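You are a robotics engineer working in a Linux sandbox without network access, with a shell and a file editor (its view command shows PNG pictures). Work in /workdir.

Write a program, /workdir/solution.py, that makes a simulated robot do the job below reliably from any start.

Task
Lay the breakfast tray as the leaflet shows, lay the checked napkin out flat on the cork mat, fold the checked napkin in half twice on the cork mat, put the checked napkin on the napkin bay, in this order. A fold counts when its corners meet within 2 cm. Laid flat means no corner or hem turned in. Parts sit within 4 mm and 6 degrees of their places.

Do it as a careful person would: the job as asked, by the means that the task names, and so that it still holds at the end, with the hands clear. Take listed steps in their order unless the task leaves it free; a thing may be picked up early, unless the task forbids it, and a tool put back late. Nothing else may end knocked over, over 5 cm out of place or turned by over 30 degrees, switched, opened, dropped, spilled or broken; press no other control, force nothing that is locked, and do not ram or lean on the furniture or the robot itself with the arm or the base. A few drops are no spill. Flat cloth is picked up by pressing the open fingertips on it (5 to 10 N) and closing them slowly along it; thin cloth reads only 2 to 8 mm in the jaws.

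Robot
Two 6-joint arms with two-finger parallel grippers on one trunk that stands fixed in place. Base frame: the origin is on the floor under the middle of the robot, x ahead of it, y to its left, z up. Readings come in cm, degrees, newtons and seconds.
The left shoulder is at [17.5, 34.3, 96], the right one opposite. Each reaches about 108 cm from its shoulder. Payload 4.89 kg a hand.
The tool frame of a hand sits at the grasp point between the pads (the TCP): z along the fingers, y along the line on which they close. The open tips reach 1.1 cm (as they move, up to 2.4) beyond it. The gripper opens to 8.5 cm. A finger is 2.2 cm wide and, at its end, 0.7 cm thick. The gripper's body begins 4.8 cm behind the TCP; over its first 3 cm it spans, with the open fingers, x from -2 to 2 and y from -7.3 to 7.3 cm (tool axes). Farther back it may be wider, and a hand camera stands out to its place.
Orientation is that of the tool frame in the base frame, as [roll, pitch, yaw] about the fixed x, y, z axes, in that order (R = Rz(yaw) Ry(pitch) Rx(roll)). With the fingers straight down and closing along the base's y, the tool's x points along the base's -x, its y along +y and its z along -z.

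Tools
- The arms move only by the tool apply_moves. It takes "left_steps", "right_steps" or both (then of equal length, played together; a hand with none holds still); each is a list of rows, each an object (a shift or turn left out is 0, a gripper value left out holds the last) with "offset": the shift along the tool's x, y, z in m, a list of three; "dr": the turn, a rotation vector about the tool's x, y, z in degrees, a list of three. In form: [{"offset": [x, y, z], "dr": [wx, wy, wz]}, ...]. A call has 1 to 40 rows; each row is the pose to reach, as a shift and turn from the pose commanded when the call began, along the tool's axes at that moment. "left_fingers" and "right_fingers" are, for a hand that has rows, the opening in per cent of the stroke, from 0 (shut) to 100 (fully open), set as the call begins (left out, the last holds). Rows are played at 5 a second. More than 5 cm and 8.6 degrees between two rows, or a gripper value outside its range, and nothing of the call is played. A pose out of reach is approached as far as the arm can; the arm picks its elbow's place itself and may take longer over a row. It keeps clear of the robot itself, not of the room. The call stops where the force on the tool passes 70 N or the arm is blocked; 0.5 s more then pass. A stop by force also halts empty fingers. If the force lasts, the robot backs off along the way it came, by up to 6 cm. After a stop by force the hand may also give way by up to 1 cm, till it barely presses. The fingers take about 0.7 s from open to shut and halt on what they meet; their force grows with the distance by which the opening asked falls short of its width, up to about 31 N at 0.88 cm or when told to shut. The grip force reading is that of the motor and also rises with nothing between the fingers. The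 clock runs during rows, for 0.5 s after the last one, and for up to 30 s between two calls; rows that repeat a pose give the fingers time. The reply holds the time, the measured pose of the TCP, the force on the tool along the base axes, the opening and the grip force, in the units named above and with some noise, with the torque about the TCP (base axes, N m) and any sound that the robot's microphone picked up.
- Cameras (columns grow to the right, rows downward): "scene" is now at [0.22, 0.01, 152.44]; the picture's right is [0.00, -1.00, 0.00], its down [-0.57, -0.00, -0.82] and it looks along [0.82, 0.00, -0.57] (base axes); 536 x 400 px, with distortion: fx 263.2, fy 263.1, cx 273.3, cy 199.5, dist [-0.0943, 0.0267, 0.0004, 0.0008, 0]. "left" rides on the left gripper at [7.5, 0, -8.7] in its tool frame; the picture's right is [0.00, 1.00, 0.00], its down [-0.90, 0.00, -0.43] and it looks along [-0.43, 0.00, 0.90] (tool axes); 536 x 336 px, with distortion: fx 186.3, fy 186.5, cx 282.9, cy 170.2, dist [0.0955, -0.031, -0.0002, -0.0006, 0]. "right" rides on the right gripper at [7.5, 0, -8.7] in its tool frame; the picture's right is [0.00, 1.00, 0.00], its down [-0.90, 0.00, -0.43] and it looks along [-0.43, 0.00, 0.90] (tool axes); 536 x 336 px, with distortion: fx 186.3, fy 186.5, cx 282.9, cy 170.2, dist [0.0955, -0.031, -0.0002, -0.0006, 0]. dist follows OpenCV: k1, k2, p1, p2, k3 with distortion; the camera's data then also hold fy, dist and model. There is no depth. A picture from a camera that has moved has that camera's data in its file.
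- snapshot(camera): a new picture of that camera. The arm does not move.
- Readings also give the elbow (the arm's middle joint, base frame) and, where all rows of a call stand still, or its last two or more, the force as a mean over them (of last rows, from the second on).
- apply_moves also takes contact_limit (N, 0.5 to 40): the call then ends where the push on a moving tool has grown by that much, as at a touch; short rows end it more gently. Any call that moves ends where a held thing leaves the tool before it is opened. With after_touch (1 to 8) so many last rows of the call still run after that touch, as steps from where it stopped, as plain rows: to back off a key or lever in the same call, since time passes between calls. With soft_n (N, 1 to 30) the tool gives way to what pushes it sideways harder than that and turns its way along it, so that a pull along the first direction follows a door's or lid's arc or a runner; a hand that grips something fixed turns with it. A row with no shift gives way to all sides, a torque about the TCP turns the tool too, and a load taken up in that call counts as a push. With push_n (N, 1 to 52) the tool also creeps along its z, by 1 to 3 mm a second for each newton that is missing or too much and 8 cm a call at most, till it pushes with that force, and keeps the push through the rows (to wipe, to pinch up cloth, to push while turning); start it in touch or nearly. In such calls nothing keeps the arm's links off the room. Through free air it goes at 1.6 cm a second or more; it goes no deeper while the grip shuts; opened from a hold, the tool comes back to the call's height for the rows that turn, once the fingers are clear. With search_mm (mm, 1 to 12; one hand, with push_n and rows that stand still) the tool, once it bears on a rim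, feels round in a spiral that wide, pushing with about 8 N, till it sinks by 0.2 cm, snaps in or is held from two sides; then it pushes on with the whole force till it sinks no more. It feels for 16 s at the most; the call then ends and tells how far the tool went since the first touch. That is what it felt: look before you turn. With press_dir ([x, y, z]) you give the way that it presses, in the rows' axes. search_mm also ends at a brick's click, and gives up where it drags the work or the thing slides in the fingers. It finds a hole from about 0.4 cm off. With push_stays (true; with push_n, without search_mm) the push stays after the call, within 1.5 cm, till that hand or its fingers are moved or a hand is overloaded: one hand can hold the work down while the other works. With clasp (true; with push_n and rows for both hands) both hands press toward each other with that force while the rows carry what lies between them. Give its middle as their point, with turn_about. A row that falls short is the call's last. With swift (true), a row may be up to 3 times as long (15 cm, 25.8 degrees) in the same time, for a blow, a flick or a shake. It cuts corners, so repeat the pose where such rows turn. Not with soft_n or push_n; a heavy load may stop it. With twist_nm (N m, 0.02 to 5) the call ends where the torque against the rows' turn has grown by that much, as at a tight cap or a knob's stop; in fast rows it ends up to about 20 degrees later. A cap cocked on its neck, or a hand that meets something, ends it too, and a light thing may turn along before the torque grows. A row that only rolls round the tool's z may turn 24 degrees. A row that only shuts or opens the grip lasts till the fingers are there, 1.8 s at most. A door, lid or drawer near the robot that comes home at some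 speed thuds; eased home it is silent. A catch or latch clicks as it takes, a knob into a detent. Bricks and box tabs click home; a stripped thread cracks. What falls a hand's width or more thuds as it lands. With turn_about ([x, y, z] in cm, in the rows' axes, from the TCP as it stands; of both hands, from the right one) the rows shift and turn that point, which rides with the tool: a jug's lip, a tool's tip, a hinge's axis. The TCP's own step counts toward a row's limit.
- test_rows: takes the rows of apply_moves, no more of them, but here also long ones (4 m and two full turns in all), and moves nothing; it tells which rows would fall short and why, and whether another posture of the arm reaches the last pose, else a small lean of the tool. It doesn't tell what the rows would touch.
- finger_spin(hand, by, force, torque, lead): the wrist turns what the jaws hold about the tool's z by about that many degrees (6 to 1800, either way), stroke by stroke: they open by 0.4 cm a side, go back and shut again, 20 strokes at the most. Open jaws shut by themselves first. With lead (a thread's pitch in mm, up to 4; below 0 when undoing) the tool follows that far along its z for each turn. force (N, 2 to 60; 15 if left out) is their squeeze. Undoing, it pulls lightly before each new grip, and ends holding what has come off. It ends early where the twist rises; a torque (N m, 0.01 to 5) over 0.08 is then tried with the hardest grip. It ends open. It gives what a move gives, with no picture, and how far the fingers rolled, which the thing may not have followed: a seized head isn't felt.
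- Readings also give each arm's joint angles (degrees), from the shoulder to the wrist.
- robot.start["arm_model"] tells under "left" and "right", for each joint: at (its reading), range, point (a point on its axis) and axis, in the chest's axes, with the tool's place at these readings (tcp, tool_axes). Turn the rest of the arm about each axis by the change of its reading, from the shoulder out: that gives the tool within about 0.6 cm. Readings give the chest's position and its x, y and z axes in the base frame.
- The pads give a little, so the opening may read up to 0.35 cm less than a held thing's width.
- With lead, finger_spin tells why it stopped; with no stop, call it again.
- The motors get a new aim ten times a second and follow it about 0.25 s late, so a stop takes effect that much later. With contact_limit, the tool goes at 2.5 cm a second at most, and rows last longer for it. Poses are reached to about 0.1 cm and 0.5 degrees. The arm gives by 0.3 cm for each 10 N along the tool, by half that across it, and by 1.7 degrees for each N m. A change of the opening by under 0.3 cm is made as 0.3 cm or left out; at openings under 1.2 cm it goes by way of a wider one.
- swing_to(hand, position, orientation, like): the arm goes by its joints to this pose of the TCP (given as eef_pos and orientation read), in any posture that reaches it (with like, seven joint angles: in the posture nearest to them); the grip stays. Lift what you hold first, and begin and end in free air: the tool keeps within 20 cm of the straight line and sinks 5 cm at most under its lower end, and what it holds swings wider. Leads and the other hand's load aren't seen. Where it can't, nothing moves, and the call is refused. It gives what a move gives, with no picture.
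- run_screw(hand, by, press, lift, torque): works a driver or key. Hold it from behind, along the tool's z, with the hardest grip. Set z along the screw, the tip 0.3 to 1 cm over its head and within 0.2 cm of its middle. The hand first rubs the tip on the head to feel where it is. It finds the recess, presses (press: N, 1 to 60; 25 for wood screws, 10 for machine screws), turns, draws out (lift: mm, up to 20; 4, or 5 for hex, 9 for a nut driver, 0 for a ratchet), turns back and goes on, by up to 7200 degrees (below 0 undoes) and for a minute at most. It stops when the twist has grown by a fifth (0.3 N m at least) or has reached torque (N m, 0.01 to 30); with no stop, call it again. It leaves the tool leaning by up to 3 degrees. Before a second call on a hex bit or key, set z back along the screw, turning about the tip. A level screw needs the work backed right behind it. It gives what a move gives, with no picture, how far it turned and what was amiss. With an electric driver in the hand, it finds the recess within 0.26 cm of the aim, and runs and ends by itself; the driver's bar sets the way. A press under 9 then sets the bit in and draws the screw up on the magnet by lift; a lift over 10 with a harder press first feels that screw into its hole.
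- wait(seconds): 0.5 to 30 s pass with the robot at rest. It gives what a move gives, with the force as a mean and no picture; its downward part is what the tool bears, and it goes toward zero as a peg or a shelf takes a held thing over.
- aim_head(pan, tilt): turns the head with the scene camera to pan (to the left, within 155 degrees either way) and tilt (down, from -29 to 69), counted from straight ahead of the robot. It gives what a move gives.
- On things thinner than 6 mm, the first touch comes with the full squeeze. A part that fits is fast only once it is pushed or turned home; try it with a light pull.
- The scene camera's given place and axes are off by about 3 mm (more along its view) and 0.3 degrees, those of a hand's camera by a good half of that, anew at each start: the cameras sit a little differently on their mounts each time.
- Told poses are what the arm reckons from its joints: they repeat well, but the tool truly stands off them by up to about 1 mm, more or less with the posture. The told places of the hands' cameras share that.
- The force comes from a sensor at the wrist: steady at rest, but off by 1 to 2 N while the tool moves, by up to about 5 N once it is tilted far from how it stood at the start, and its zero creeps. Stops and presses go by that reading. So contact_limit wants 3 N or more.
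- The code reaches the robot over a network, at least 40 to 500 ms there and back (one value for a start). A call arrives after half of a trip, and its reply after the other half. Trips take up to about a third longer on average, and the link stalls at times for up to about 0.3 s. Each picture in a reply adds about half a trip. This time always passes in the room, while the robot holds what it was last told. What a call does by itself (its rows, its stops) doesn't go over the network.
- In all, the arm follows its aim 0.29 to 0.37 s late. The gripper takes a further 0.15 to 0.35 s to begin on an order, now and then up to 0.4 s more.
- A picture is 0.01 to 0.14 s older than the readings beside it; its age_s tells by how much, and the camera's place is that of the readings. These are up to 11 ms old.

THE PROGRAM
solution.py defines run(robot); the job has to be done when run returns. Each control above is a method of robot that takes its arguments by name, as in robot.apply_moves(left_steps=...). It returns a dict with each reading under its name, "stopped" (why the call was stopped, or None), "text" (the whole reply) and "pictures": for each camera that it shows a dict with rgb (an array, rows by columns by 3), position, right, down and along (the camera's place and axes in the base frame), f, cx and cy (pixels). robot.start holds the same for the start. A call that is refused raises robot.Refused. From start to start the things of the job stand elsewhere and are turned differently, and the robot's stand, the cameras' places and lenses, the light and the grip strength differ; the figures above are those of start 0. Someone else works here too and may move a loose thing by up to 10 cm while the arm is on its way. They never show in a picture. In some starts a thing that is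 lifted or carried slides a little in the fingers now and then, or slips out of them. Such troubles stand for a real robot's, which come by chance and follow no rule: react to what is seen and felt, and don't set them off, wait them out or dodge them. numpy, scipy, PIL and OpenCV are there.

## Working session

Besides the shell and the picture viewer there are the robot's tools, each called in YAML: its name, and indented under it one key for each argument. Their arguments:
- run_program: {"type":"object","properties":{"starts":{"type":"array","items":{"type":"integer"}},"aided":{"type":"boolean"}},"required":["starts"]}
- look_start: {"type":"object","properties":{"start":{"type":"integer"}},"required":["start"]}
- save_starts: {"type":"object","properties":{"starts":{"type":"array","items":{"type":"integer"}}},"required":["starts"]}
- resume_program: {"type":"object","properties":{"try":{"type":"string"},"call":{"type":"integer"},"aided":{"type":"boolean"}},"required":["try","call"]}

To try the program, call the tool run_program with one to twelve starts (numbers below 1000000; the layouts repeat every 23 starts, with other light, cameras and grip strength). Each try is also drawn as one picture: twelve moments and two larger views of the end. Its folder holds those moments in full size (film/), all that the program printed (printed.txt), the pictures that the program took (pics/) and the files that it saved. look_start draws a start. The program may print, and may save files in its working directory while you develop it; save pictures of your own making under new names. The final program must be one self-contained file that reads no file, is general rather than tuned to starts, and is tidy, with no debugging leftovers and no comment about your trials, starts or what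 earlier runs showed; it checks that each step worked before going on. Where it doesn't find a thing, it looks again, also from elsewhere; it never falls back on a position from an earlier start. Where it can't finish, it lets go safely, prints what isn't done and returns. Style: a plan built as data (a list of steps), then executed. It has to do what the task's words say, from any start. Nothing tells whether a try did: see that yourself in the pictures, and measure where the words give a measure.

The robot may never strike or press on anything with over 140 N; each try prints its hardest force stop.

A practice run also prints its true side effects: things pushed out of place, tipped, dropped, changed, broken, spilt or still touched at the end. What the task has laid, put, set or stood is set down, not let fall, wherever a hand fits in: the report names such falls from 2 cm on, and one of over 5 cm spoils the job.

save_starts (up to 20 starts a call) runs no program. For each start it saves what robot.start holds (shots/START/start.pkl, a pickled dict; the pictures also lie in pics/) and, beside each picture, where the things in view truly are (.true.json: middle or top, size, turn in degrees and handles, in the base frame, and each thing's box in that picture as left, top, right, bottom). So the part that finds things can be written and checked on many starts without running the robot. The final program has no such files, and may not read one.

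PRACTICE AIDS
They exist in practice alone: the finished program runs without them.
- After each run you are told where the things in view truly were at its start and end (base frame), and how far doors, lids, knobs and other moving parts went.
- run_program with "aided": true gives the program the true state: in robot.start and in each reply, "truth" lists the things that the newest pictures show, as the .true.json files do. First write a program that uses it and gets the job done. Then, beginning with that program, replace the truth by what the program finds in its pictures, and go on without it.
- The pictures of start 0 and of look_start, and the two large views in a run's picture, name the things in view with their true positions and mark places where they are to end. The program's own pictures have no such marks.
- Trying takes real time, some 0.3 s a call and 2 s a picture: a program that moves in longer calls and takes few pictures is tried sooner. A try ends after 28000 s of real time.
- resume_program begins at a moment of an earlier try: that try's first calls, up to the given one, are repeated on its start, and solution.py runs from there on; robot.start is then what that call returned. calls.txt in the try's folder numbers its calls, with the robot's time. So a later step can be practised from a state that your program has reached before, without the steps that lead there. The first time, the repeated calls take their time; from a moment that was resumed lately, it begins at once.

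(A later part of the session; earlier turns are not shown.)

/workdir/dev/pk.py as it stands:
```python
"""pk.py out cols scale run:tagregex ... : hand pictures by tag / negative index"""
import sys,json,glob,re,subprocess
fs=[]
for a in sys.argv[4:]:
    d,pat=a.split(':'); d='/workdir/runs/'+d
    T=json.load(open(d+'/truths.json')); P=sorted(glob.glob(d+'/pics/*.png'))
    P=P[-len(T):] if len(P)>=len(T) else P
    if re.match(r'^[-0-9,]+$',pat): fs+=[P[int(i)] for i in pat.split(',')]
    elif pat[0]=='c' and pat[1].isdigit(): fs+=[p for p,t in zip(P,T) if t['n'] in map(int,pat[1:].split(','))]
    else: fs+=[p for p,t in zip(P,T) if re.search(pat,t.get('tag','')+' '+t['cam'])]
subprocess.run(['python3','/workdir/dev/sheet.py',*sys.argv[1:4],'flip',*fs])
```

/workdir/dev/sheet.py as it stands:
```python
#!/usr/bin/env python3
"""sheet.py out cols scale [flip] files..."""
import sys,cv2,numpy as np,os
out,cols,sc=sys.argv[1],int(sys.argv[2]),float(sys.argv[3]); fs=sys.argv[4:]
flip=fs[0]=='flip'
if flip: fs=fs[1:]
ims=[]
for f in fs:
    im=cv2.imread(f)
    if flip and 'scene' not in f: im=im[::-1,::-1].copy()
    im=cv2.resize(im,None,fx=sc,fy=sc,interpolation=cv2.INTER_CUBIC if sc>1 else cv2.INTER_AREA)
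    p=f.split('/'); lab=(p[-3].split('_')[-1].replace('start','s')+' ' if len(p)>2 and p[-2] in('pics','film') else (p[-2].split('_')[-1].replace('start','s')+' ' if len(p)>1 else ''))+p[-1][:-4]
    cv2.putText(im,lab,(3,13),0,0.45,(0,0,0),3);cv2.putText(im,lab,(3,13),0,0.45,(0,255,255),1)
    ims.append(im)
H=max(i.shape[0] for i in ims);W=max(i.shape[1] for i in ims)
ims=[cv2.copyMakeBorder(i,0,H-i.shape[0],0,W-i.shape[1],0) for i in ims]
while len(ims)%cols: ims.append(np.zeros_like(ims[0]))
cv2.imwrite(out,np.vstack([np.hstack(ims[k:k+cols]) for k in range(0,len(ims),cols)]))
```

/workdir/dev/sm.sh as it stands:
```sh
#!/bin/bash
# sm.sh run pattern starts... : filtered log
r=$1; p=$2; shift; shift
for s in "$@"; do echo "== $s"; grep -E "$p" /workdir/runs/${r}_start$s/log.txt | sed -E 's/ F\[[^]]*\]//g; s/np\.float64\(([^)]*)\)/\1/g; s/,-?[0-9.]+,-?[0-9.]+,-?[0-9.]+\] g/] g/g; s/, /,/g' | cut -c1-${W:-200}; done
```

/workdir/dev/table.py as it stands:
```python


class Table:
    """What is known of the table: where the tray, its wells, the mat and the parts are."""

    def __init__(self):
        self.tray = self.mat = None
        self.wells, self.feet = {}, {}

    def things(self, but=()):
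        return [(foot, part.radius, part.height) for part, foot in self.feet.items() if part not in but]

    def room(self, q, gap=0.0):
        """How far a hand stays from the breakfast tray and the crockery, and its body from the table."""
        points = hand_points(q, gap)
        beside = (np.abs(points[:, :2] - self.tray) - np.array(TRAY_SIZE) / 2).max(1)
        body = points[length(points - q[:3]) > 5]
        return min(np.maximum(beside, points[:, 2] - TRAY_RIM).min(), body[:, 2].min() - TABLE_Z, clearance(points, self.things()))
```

```bash
cd /workdir/dev; W=210 ./sm.sh 047 'FLAT|SEE|hem |SHORT' 2 7 | cut -c1-215; sed -n '/FLAT/,$p' ../runs/047_start19/log.txt | grep -v '^ ' | sed -E 's/, /,/g' | cut -c1-330; sed -n '/FLAT/,$p' ../runs/047_start18/log.txt | grep -v '^ ' | tail -5| cut -c1-330; python3 pk.py /tmp/a.png 4 0.9 047_start2:-5,-4,-3,-1 047_start19:-9,-8,-7,-6,-5,-4,-3,-1
```

```text
== 2
[122.9 c62] FLAT:  [[97.6,-25.1,75.3],[97.0,5.2,75.2],[65.8,4.9,74.1],[67.0,-26.4,74.1]] 0.99
[128.3 c65] SEE planar 43.7 3d 43.7 994 1.7 [0.1 0.4 0.4 0.4] [-0.   0.2  0.5 -0.3] [65.4  4.3] [ 66.3 -27.2]:  [[97.6,-25.1,75.3],[97.0,5.2,75.2],[65.8,4.9,74.1],[67.0,-26.4,74.1]] 0.99
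[142.1 c73] SEE planar 43.6 3d 43.6 956 -3.3 [ 0.   0.9  0.4 -2.3] [ 0.2  0.4  0.  -0.2] [60.  13.7] [ 61.  -17.8]:  [[89.8,-18.1,75.3],[91.8,11.8,75.2],[60.6,14.3,73.8],[62.0,-16.6,71.7]] 0.96
[142.1 c73] hem [-0.25,0.65] -3.3
[154.3 c81] SEE planar 43.5 3d 43.6 949 -2.8 [ 0.3  0.9  0.4 -2.2] [ 0.3  0.3  0.  -0.1] [59.9 13.4] [ 61.1 -18.1]:  [[89.9,-18.1,75.2],[91.7,11.9,75.2],[60.5,14.0,73.8],[62.0,-16.8,71.8]] 0.96
[154.3 c81] hem [-0.26,0.55] -2.8
[166.3 c89] SEE planar 43.6 3d 43.6 957 -2.2 [ 0.3  0.8  0.4 -2.3] [ 0.3  0.3  0.1 -0.1] [59.8 13.2] [ 61.1 -18.2]:  [[90.0,-18.2,75.2],[91.6,12.0,75.2],[60.4,13.8,73.8],[62.0,-17.1,71.8]] 0.96
[166.3 c89] hem [-0.32,0.08] -2.2
[178.4 c97] SEE planar 43.6 3d 43.6 957 -2.3 [ 0.2  0.6  0.3 -2.2] [0.1 0.3 0.1 0. ] [59.9 13.2] [ 61.2 -18.2]:  [[90.0,-18.2,75.2],[91.6,12.0,75.2],[60.4,13.8,73.8],[62.0,-17.0,71.8]] 0.96
[178.4 c97] hem [-0.3,0.1] -2.3
== 7
[116.9 c56] FLAT:  [[97.4,-34.6,75.1],[96.6,-5.6,74.9],[66.5,-4.7,74.1],[66.4,-36.0,74.1]] 0.98
[122.6 c59] SEE planar 43.0 3d 43.0 975 0.3 [-0.2  0.3  0.1  0. ] [0.2 0.3 0.4 0.1] [65.9 -5.1] [ 66.1 -36.2]:  [[97.4,-34.6,75.1],[96.6,-5.6,74.9],[66.5,-4.7,74.1],[66.4,-36.0,74.1]] 0.98
[143.5 c69] SEE planar 43.0 3d 43.0 932 -3.6 [-0.3  0.4  0.1 -2.1] [0.4 0.4 0.5 0.2] [60.3  3.6] [ 60.5 -27.6]:  [[89.7,-27.9,75.1],[90.9,1.0,74.9],[60.9,4.0,73.7],[62.0,-26.9,71.5]] 0.94
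[143.5 c69] hem [-0.37,0.76] -3.6
[155.9 c77] SEE planar 42.7 3d 42.7 930 -2.8 [-0.2  0.3  0.1 -1.9] [0.4 0.3 0.8 0.2] [60.4  3.3] [ 60.4 -28. ]:  [[89.8,-27.8,75.1],[90.8,1.0,74.9],[60.8,3.5,73.6],[62.0,-27.2,71.7]] 0.95
[155.9 c77] hem [-0.38,0.39] -2.8
[168.3 c85] SEE planar 42.7 3d 42.8 927 -2.7 [-0.2  0.4  0.1 -2.1] [0.4 1.6 0.7 0.2] [60.2  3.2] [ 60.6 -28. ]:  [[89.9,-27.8,75.1],[90.8,1.0,74.9],[60.8,3.5,73.6],[62.0,-27.3,71.7]] 0.95
[168.3 c85] hem [-0.4,0.34] -2.7
[180.8 c93] SEE planar 42.7 3d 42.7 933 -2.8 [-0.1  0.1  0.2 -1.7] [0.3 0.4 0.8 0.3] [60.4  3.3] [ 60.4 -28. ]:  [[89.9,-27.8,75.1],[90.8,1.0,74.9],[60.9,3.5,73.7],[62.0,-27.3,71.7]] 0.95
[180.8 c93] hem [-0.35,0.39] -2.8
[153.8 c72] FLAT:  [[67.2,-4.3,74.1],[98.4,-4.8,75.4],[98.7,-34.7,74.8],[67.7,-36.2,74.3]] 0.98
[159.6 c75] SEE planar 43.9 3d 43.9 970 1.1 [-0.4  0.1  0.5 -0.5] [-0.2  0.2  0.4 -0.3] [67.1 -4.7] [ 67.7 -36.2]:  [[67.2,-4.3,74.1],[98.4,-4.8,75.4],[98.7,-34.7,74.8],[67.7,-36.2,74.3]] 0.98
[182.5 c85] SEE planar 43.8 3d 43.8 948 -1.2 [-0.5  0.1  0.4 -0.5] [-0.1  0.1  1.7 -0.2] [61.   2.6] [ 60.3 -28.9]:  [[60.9,2.9,73.7],[92.1,1.1,75.3],[91.2,-28.7,74.7],[60.2,-28.8,73.5]] 0.99
[182.5 c85] hem [0.66,-0.44] -1.2
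[194.5 c93] SEE planar 43.8 3d 43.8 940 -1.8 [-0.4  0.2  0.2 -1.7] [-0.1  0.1  0.7 -0.1] [60.7  2.9] [ 60.9 -28.4]:  [[60.6,3.4,73.6],[91.7,1.3,75.3],[90.6,-28.5,74.7],[60.5,-28.3,72.0]] 0.95
[194.5 c93] hem [0.23,0.09] -1.8
[206.5 c101] SEE planar 43.7 3d 43.7 933 -1.2 [-0.3 -0.5  0.3 -2. ] [-0.1 -0.1  0.7 -0.2] [60.8  2.9] [ 61.1 -28.5]:  [[60.3,3.4,73.1],[91.3,1.7,75.3],[90.4,-28.3,74.7],[60.5,-28.3,71.9]] 0.95
[206.5 c101] hem [-0.12,0.06] -1.2
[216.9 c104]    stop: stopped in row 8 (right hand): the force on the tool changed by as much as was asked; the commanded pose now l
[216.9 c104] at face 0.02 True: l [60.6,0.7,73.8,-90.1,79.9,-0.3] F[0.6,0.7,0.2] g4.6/0.3 | r [61.0,-25.7,74.0,89.7,71.3,-0.2] F[-2.6,-2.4,-0.5] g4.63/0.4 [[60.3,3.4,73.1],[91.3,1.7,75.3],[90.4,-28.3,74.7],[61.2,-28.3,71.6]] 0.94
[219.8 c105] scooped: l [60.4,0.8,76.5,-90.1,80.0,-0.3] F[0.5,0.7,-0.1] g4.6/0.1 | r [60.7,-25.8,76.7,90.4,72.0,0.3] F[-2.0,-2.5,0.2] g4.63/0.0 [[60.0,3.2,74.2],[91.3,1.7,75.3],[90.4,-28.3,74.7],[60.8,-28.2,74.3]] 0.96
[222.2 c108] taken: l [59.7,0.8,75.0,-89.7,79.9,0.3] F[0.9,1.0,1.1] g0.16/19.7 | r [59.8,-25.7,75.3,89.6,71.9,-0.1] F[-2.0,-2.1,0.5] g0.16/19.2 [[59.8,3.1,75.0],[91.1,1.9,75.3],[90.4,-28.3,74.7],[60.7,-28.1,75.0]] 0.96
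[232.4 c112] B [66.97  3.4 ] [ 67.25 -27.91] depth 2.28:  [[76.6,2.9,83.3],[66.9,3.2,74.1],[66.8,-27.4,74.1],[77.0,-28.1,82.6]] 0.54
[235.9 c113] laid: l [67.1,1.0,77.0,-88.1,55.1,1.6] F[0.2,0.9,0.7] g0.16/19.7 | r [67.9,-25.5,77.0,91.5,54.8,1.8] F[-0.9,-2.2,0.8] g0.16/19.1 [[67.2,3.1,76.8],[66.2,3.3,74.1],[66.7,-27.4,74.1],[68.8,-27.7,76.4]] 0.5
[239.4 c115] let go: l [61.3,0.8,80.9,-88.1,55.1,1.6] F[1.0,0.0,0.7] g1.77/0.0 | r [62.1,-25.6,81.0,91.5,54.9,1.8] F[-1.2,-2.1,0.0] g1.77/0.0 [[66.8,3.2,74.4],[66.1,3.4,74.1],[66.7,-27.5,74.1],[68.1,-28.1,74.2]] 0.5
[248.7 c119] SEE planar 31.6 3d 31.6 499 1.9 [ 0.4 -0.2  0.4  0.1] [-0.1 -0.   0.4  0. ] [66.5  3.3] [ 67.3 -28.1]:  [[66.8,3.2,74.4],[66.1,3.4,74.1],[66.7,-27.5,74.1],[68.1,-28.1,74.2]] 0.5
[250.8 c121] SEE planar 31.6 3d 31.6 498 1.9 [ 0.3 -0.2  0.3  0.1] [-0.   0.1  0.4  0.1] [66.5  3.3] [ 67.2 -28.1]:  [[66.8,3.2,74.4],[66.1,3.4,74.1],[66.7,-27.5,74.1],[68.1,-28.1,74.2]] 0.5
[250.8 c121] STRIP:  [[66.8,3.2,74.4],[66.1,3.4,74.1],[66.7,-27.5,74.1],[68.1,-28.1,74.2]] 0.5
[273.2 c131] SEE planar 31.1 3d 31.1 491 -0.8 [-0.4 -0.  -0.   0.4] [ 0.1  0.4  0.2 -0.1] [64.7  3.7] [ 64.3 -11.9]:  [[95.5,2.7,74.5],[95.4,3.7,74.1],[65.1,4.3,74.1],[64.4,2.9,74.2]] 0.5
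[285.5 c139] SEE planar 31.0 3d 31.0 480 -0.7 [-0.4 -0.9 -0.   0.2] [ 0.   0.2  0.4 -0.1] [61.  3.] [ 59.8 -12.6]:  [[91.0,2.0,74.4],[91.0,2.9,74.1],[61.0,3.6,72.7],[60.0,2.3,72.7]] 0.5
[285.5 c139] hem [0.05,-0.12] -0.7
[295.8 c142]    stop: stopped in row 8 (left hand): the force on the tool changed by as much as was asked; the commanded pose now li
[295.8 c142] at face -0.19 True: l [60.5,1.0,73.8,-100.1,78.4,-17.2] F[1.3,1.0,-0.3] g4.63/0.4 | r [60.5,-11.0,73.8,99.9,78.5,16.6] F[-1.9,-2.7,-0.5] g4.63/0.0 [[91.0,2.0,74.4],[91.0,2.9,74.1],[61.0,3.6,72.7],[60.0,2.3,72.7]] 0.5
[299.3 c143]    SHORT {'left': ([60.4,1.1,76.6,-100.1,78.4,-16.9],[60.3,1.1,76.5,-100.1,78.2,-16.3]),'right': ([60.4,-11.0,76.6,100.1,78.4,16.9],[60.9,-11.0,74.5,99.4,76.2,16.8])} ["left joints allow a turn about the tool's z of: [90.0,-260.0]","right joints allow a turn about the tool's z of: [260.0,-80.0]"]
[299.3 c143] Traceback (most recent call last):
<run_path>.Trouble: the arm fell short

[165.3 c75] at face -0.35 True: l [60.9,13.4,73.8,-89.9,80.1,0.1] F[-0.7,-0.4,0.4] g4.6/0.9 | r [60.9,-13.1,73.8,89.8,80.1,-0.3] F[1.2,0.4,-3.0] g4.64/0.1 [[91.0,-15.1,75.0],[90.3,14.7,74.7],[60.2,15.9,72.6],[61.8,-14.9,72.1]] 0.97
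[168.4 c76]    SHORT {'left': ([60.7, 13.4, 76.5, -90.0, 80.0, 0.0], [61.3, 13.4, 74.5, -90.5, 78.1, -0.8]), 'right': ([60.7, -13.1, 76.5, 90.0, 80.0, 0.0], [61.2, -13.0, 74.5, 90.2, 78.1, 0.3])} ["left joints allow a turn about the tool's z of: [90.0, -260.0]", "right joints allow a turn about the tool's z of: [260.0, -90.0]"]
[168.4 c76] Traceback (most recent call last):
<run_path>.Trouble: the arm fell short
```

View /tmp/a.png

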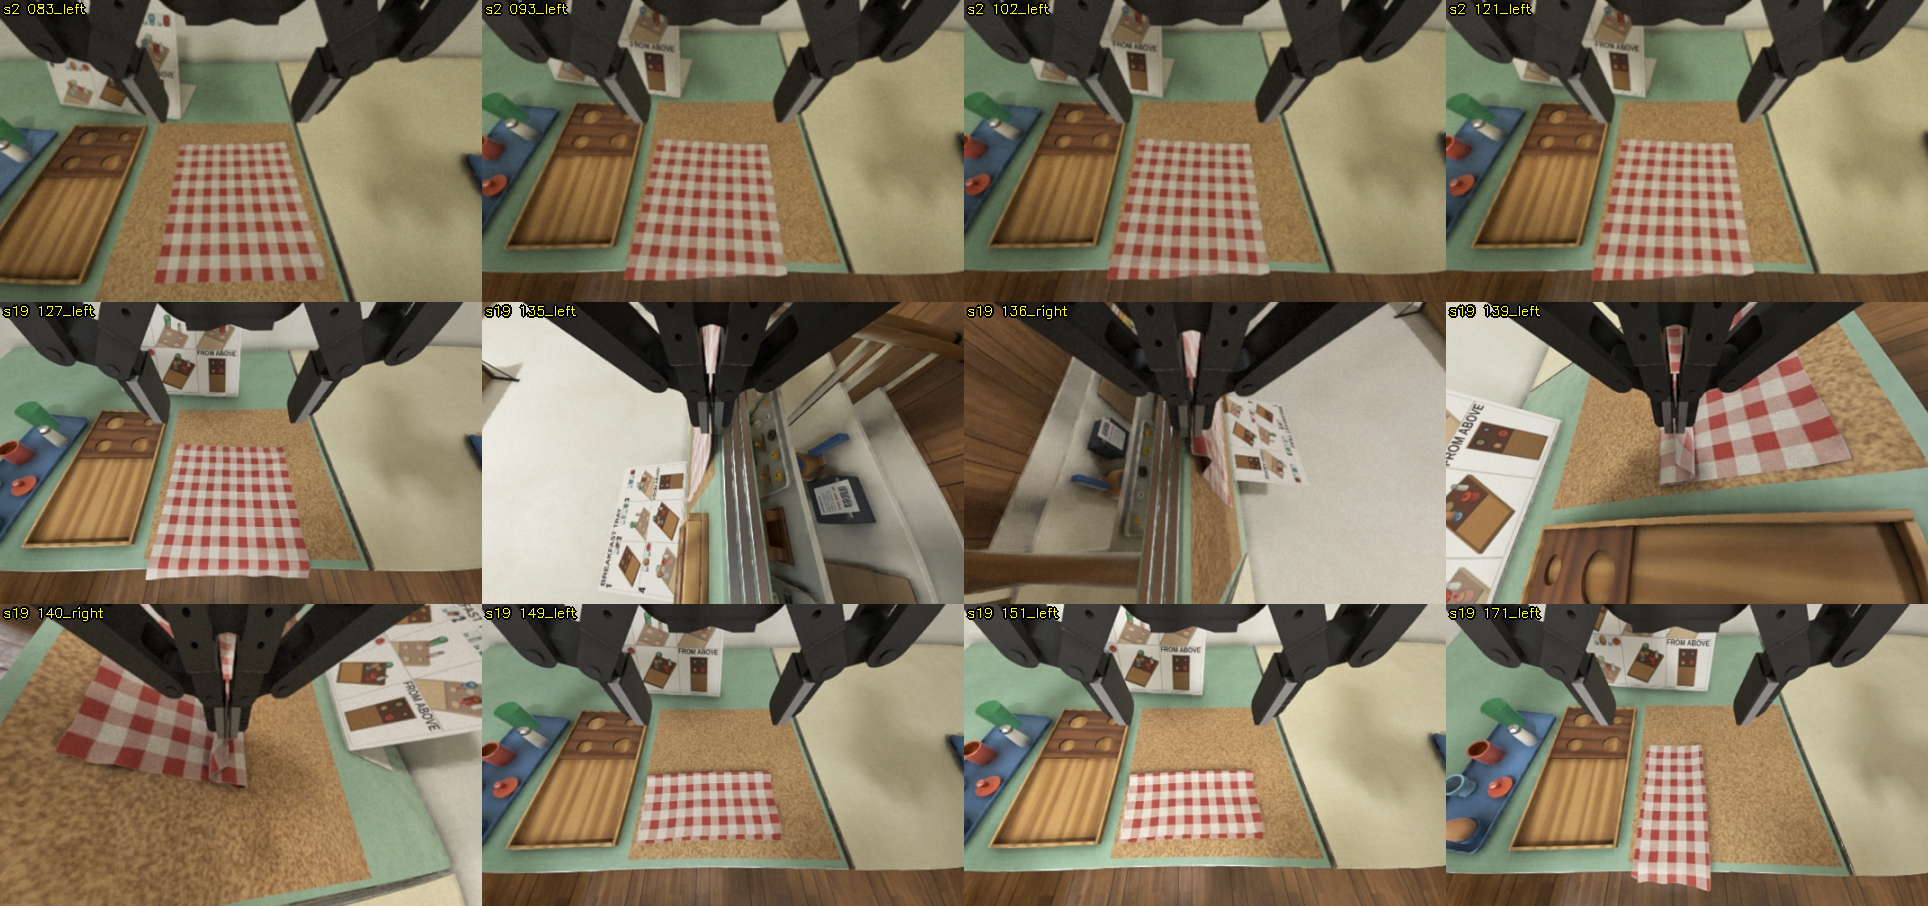

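```bash
cd /workdir/dev; ls -la; wc -l base.py vis.py see.py table.py tray.py cloth.py fold.py
```

```text
total 388
drwxr-xr-x 2 agent agent  4096 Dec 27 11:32 .
drwxr-xr-x 9 agent agent  4096 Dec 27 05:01 ..
-rw-r--r-- 1 agent agent 12770 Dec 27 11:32 base.py
-rw-r--r-- 1 agent agent 17499 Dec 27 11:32 cloth.py
-rw-r--r-- 1 agent agent 11067 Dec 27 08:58 cloth_old.py
-rw-r--r-- 1 agent agent 16223 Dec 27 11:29 cloth_old2.py
-rw-r--r-- 1 agent agent   816 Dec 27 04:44 e1.py
-rw-r--r-- 1 agent agent  1873 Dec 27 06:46 e10.py
-rw-r--r-- 1 agent agent  2265 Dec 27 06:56 e11.py
-rw-r--r-- 1 agent agent  1631 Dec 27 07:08 e12.py
-rw-r--r-- 1 agent agent  1253 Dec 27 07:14 e13.py
-rw-r--r-- 1 agent agent   663 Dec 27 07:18 e14.py
-rw-r--r-- 1 agent agent   675 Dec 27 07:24 e15.py
-rw-r--r-- 1 agent agent   461 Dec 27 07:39 e16.py
-rw-r--r-- 1 agent agent  1742 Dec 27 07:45 e17.py
-rw-r--r-- 1 agent agent  2582 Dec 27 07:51 e18.py
-rw-r--r-- 1 agent agent  1669 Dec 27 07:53 e19.py
-rw-r--r-- 1 agent agent  1423 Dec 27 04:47 e2.py
-rw-r--r-- 1 agent agent  3288 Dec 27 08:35 e20.py
-rw-r--r-- 1 agent agent  2653 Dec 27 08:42 e21.py
-rw-r--r-- 1 agent agent  2800 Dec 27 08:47 e22.py
-rw-r--r-- 1 agent agent   778 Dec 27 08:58 e23.py
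-rw-r--r-- 1 agent agent   804 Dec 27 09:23 e24.py
-rw-r--r-- 1 agent agent  1951 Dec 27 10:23 e25.py
-rw-r--r-- 1 agent agent   601 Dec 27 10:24 e26.py
-rw-r--r-- 1 agent agent   213 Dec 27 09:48 e27.py
-rw-r--r-- 1 agent agent  1558 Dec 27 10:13 e28.py
-rw-r--r-- 1 agent agent  1559 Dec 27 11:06 e29.py
-rw-r--r-- 1 agent agent  1606 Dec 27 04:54 e3.py
-rw-r--r-- 1 agent agent   196 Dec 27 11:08 e30.py
-rw-r--r-- 1 agent agent   752 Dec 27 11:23 e31.py
-rw-r--r-- 1 agent agent   376 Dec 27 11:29 e32.py
-rw-r--r-- 1 agent agent  2569 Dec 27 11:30 e33.py
-rw-r--r-- 1 agent agent  1322 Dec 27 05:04 e4.py
-rw-r--r-- 1 agent agent   223 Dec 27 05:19 e5.py
-rw-r--r-- 1 agent agent  1288 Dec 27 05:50 e6.py
-rw-r--r-- 1 agent agent  2623 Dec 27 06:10 e7.py
-rw-r--r-- 1 agent agent  1683 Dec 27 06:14 e8.py
-rw-r--r-- 1 agent agent  1997 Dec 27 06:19 e9.py
-rw-r--r-- 1 agent agent  1759 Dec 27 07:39 ex.py
-rw-r--r-- 1 agent agent  9822 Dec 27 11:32 fold.py
-rw-r--r-- 1 agent agent  6165 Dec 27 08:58 fold_old.py
-rw-r--r-- 1 agent agent  4898 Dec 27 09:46 fold_old2.py
-rw-r--r-- 1 agent agent  6295 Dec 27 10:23 fold_old3.py
-rw-r--r-- 1 agent agent  8046 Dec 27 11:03 fold_old4.py
-rw-r--r-- 1 agent agent  9818 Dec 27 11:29 fold_old5.py
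-rw-r--r-- 1 agent agent   784 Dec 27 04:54 kin.py
-rwxr-xr-x 1 agent agent   156 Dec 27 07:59 lg.sh
-rwxr-xr-x 1 agent agent   103 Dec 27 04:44 mk.sh
-rw-r--r-- 1 agent agent   665 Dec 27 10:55 pk.py
-rw-r--r-- 1 agent agent  1027 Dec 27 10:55 rel.py
-rw-r--r-- 1 agent agent   630 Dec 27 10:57 rel2.py
-rw-r--r-- 1 agent agent  7354 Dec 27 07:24 see.py
-rw-r--r-- 1 agent agent   910 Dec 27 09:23 setup.py
-rwxr-xr-x 1 agent agent   998 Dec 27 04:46 sheet.py
-rwxr-xr-x 1 agent agent   301 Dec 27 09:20 sm.sh
-rw-r--r-- 1 agent agent   828 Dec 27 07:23 t1.py
-rw-r--r-- 1 agent agent  1064 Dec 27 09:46 t10.py
-rw-r--r-- 1 agent agent   545 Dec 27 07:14 t2.py
-rw-r--r-- 1 agent agent  1287 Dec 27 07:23 t3.py
-rw-r--r-- 1 agent agent  1472 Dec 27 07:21 t4.py
-rw-r--r-- 1 agent agent  1275 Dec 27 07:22 t5.py
-rw-r--r-- 1 agent agent   186 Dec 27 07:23 t6.py
-rw-r--r-- 1 agent agent  1741 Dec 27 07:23 t7.py
-rw-r--r-- 1 agent agent   546 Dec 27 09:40 t8.py
-rw-r--r-- 1 agent agent   587 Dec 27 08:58 t9.py
-rw-r--r-- 1 agent agent   787 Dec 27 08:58 table.py
-rw-r--r-- 1 agent agent  9976 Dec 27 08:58 tray.py
-rw-r--r-- 1 agent agent  3180 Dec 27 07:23 ut.py
-rw-r--r-- 1 agent agent   656 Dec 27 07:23 viewrun.py
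-rw-r--r-- 1 agent agent 10914 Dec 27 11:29 vis.py
-rw-r--r-- 1 agent agent  1029 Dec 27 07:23 zoom.py
  291 base.py
  194 vis.py
  143 see.py
   18 table.py
  190 tray.py
  332 cloth.py
  179 fold.py
 1347 total
```

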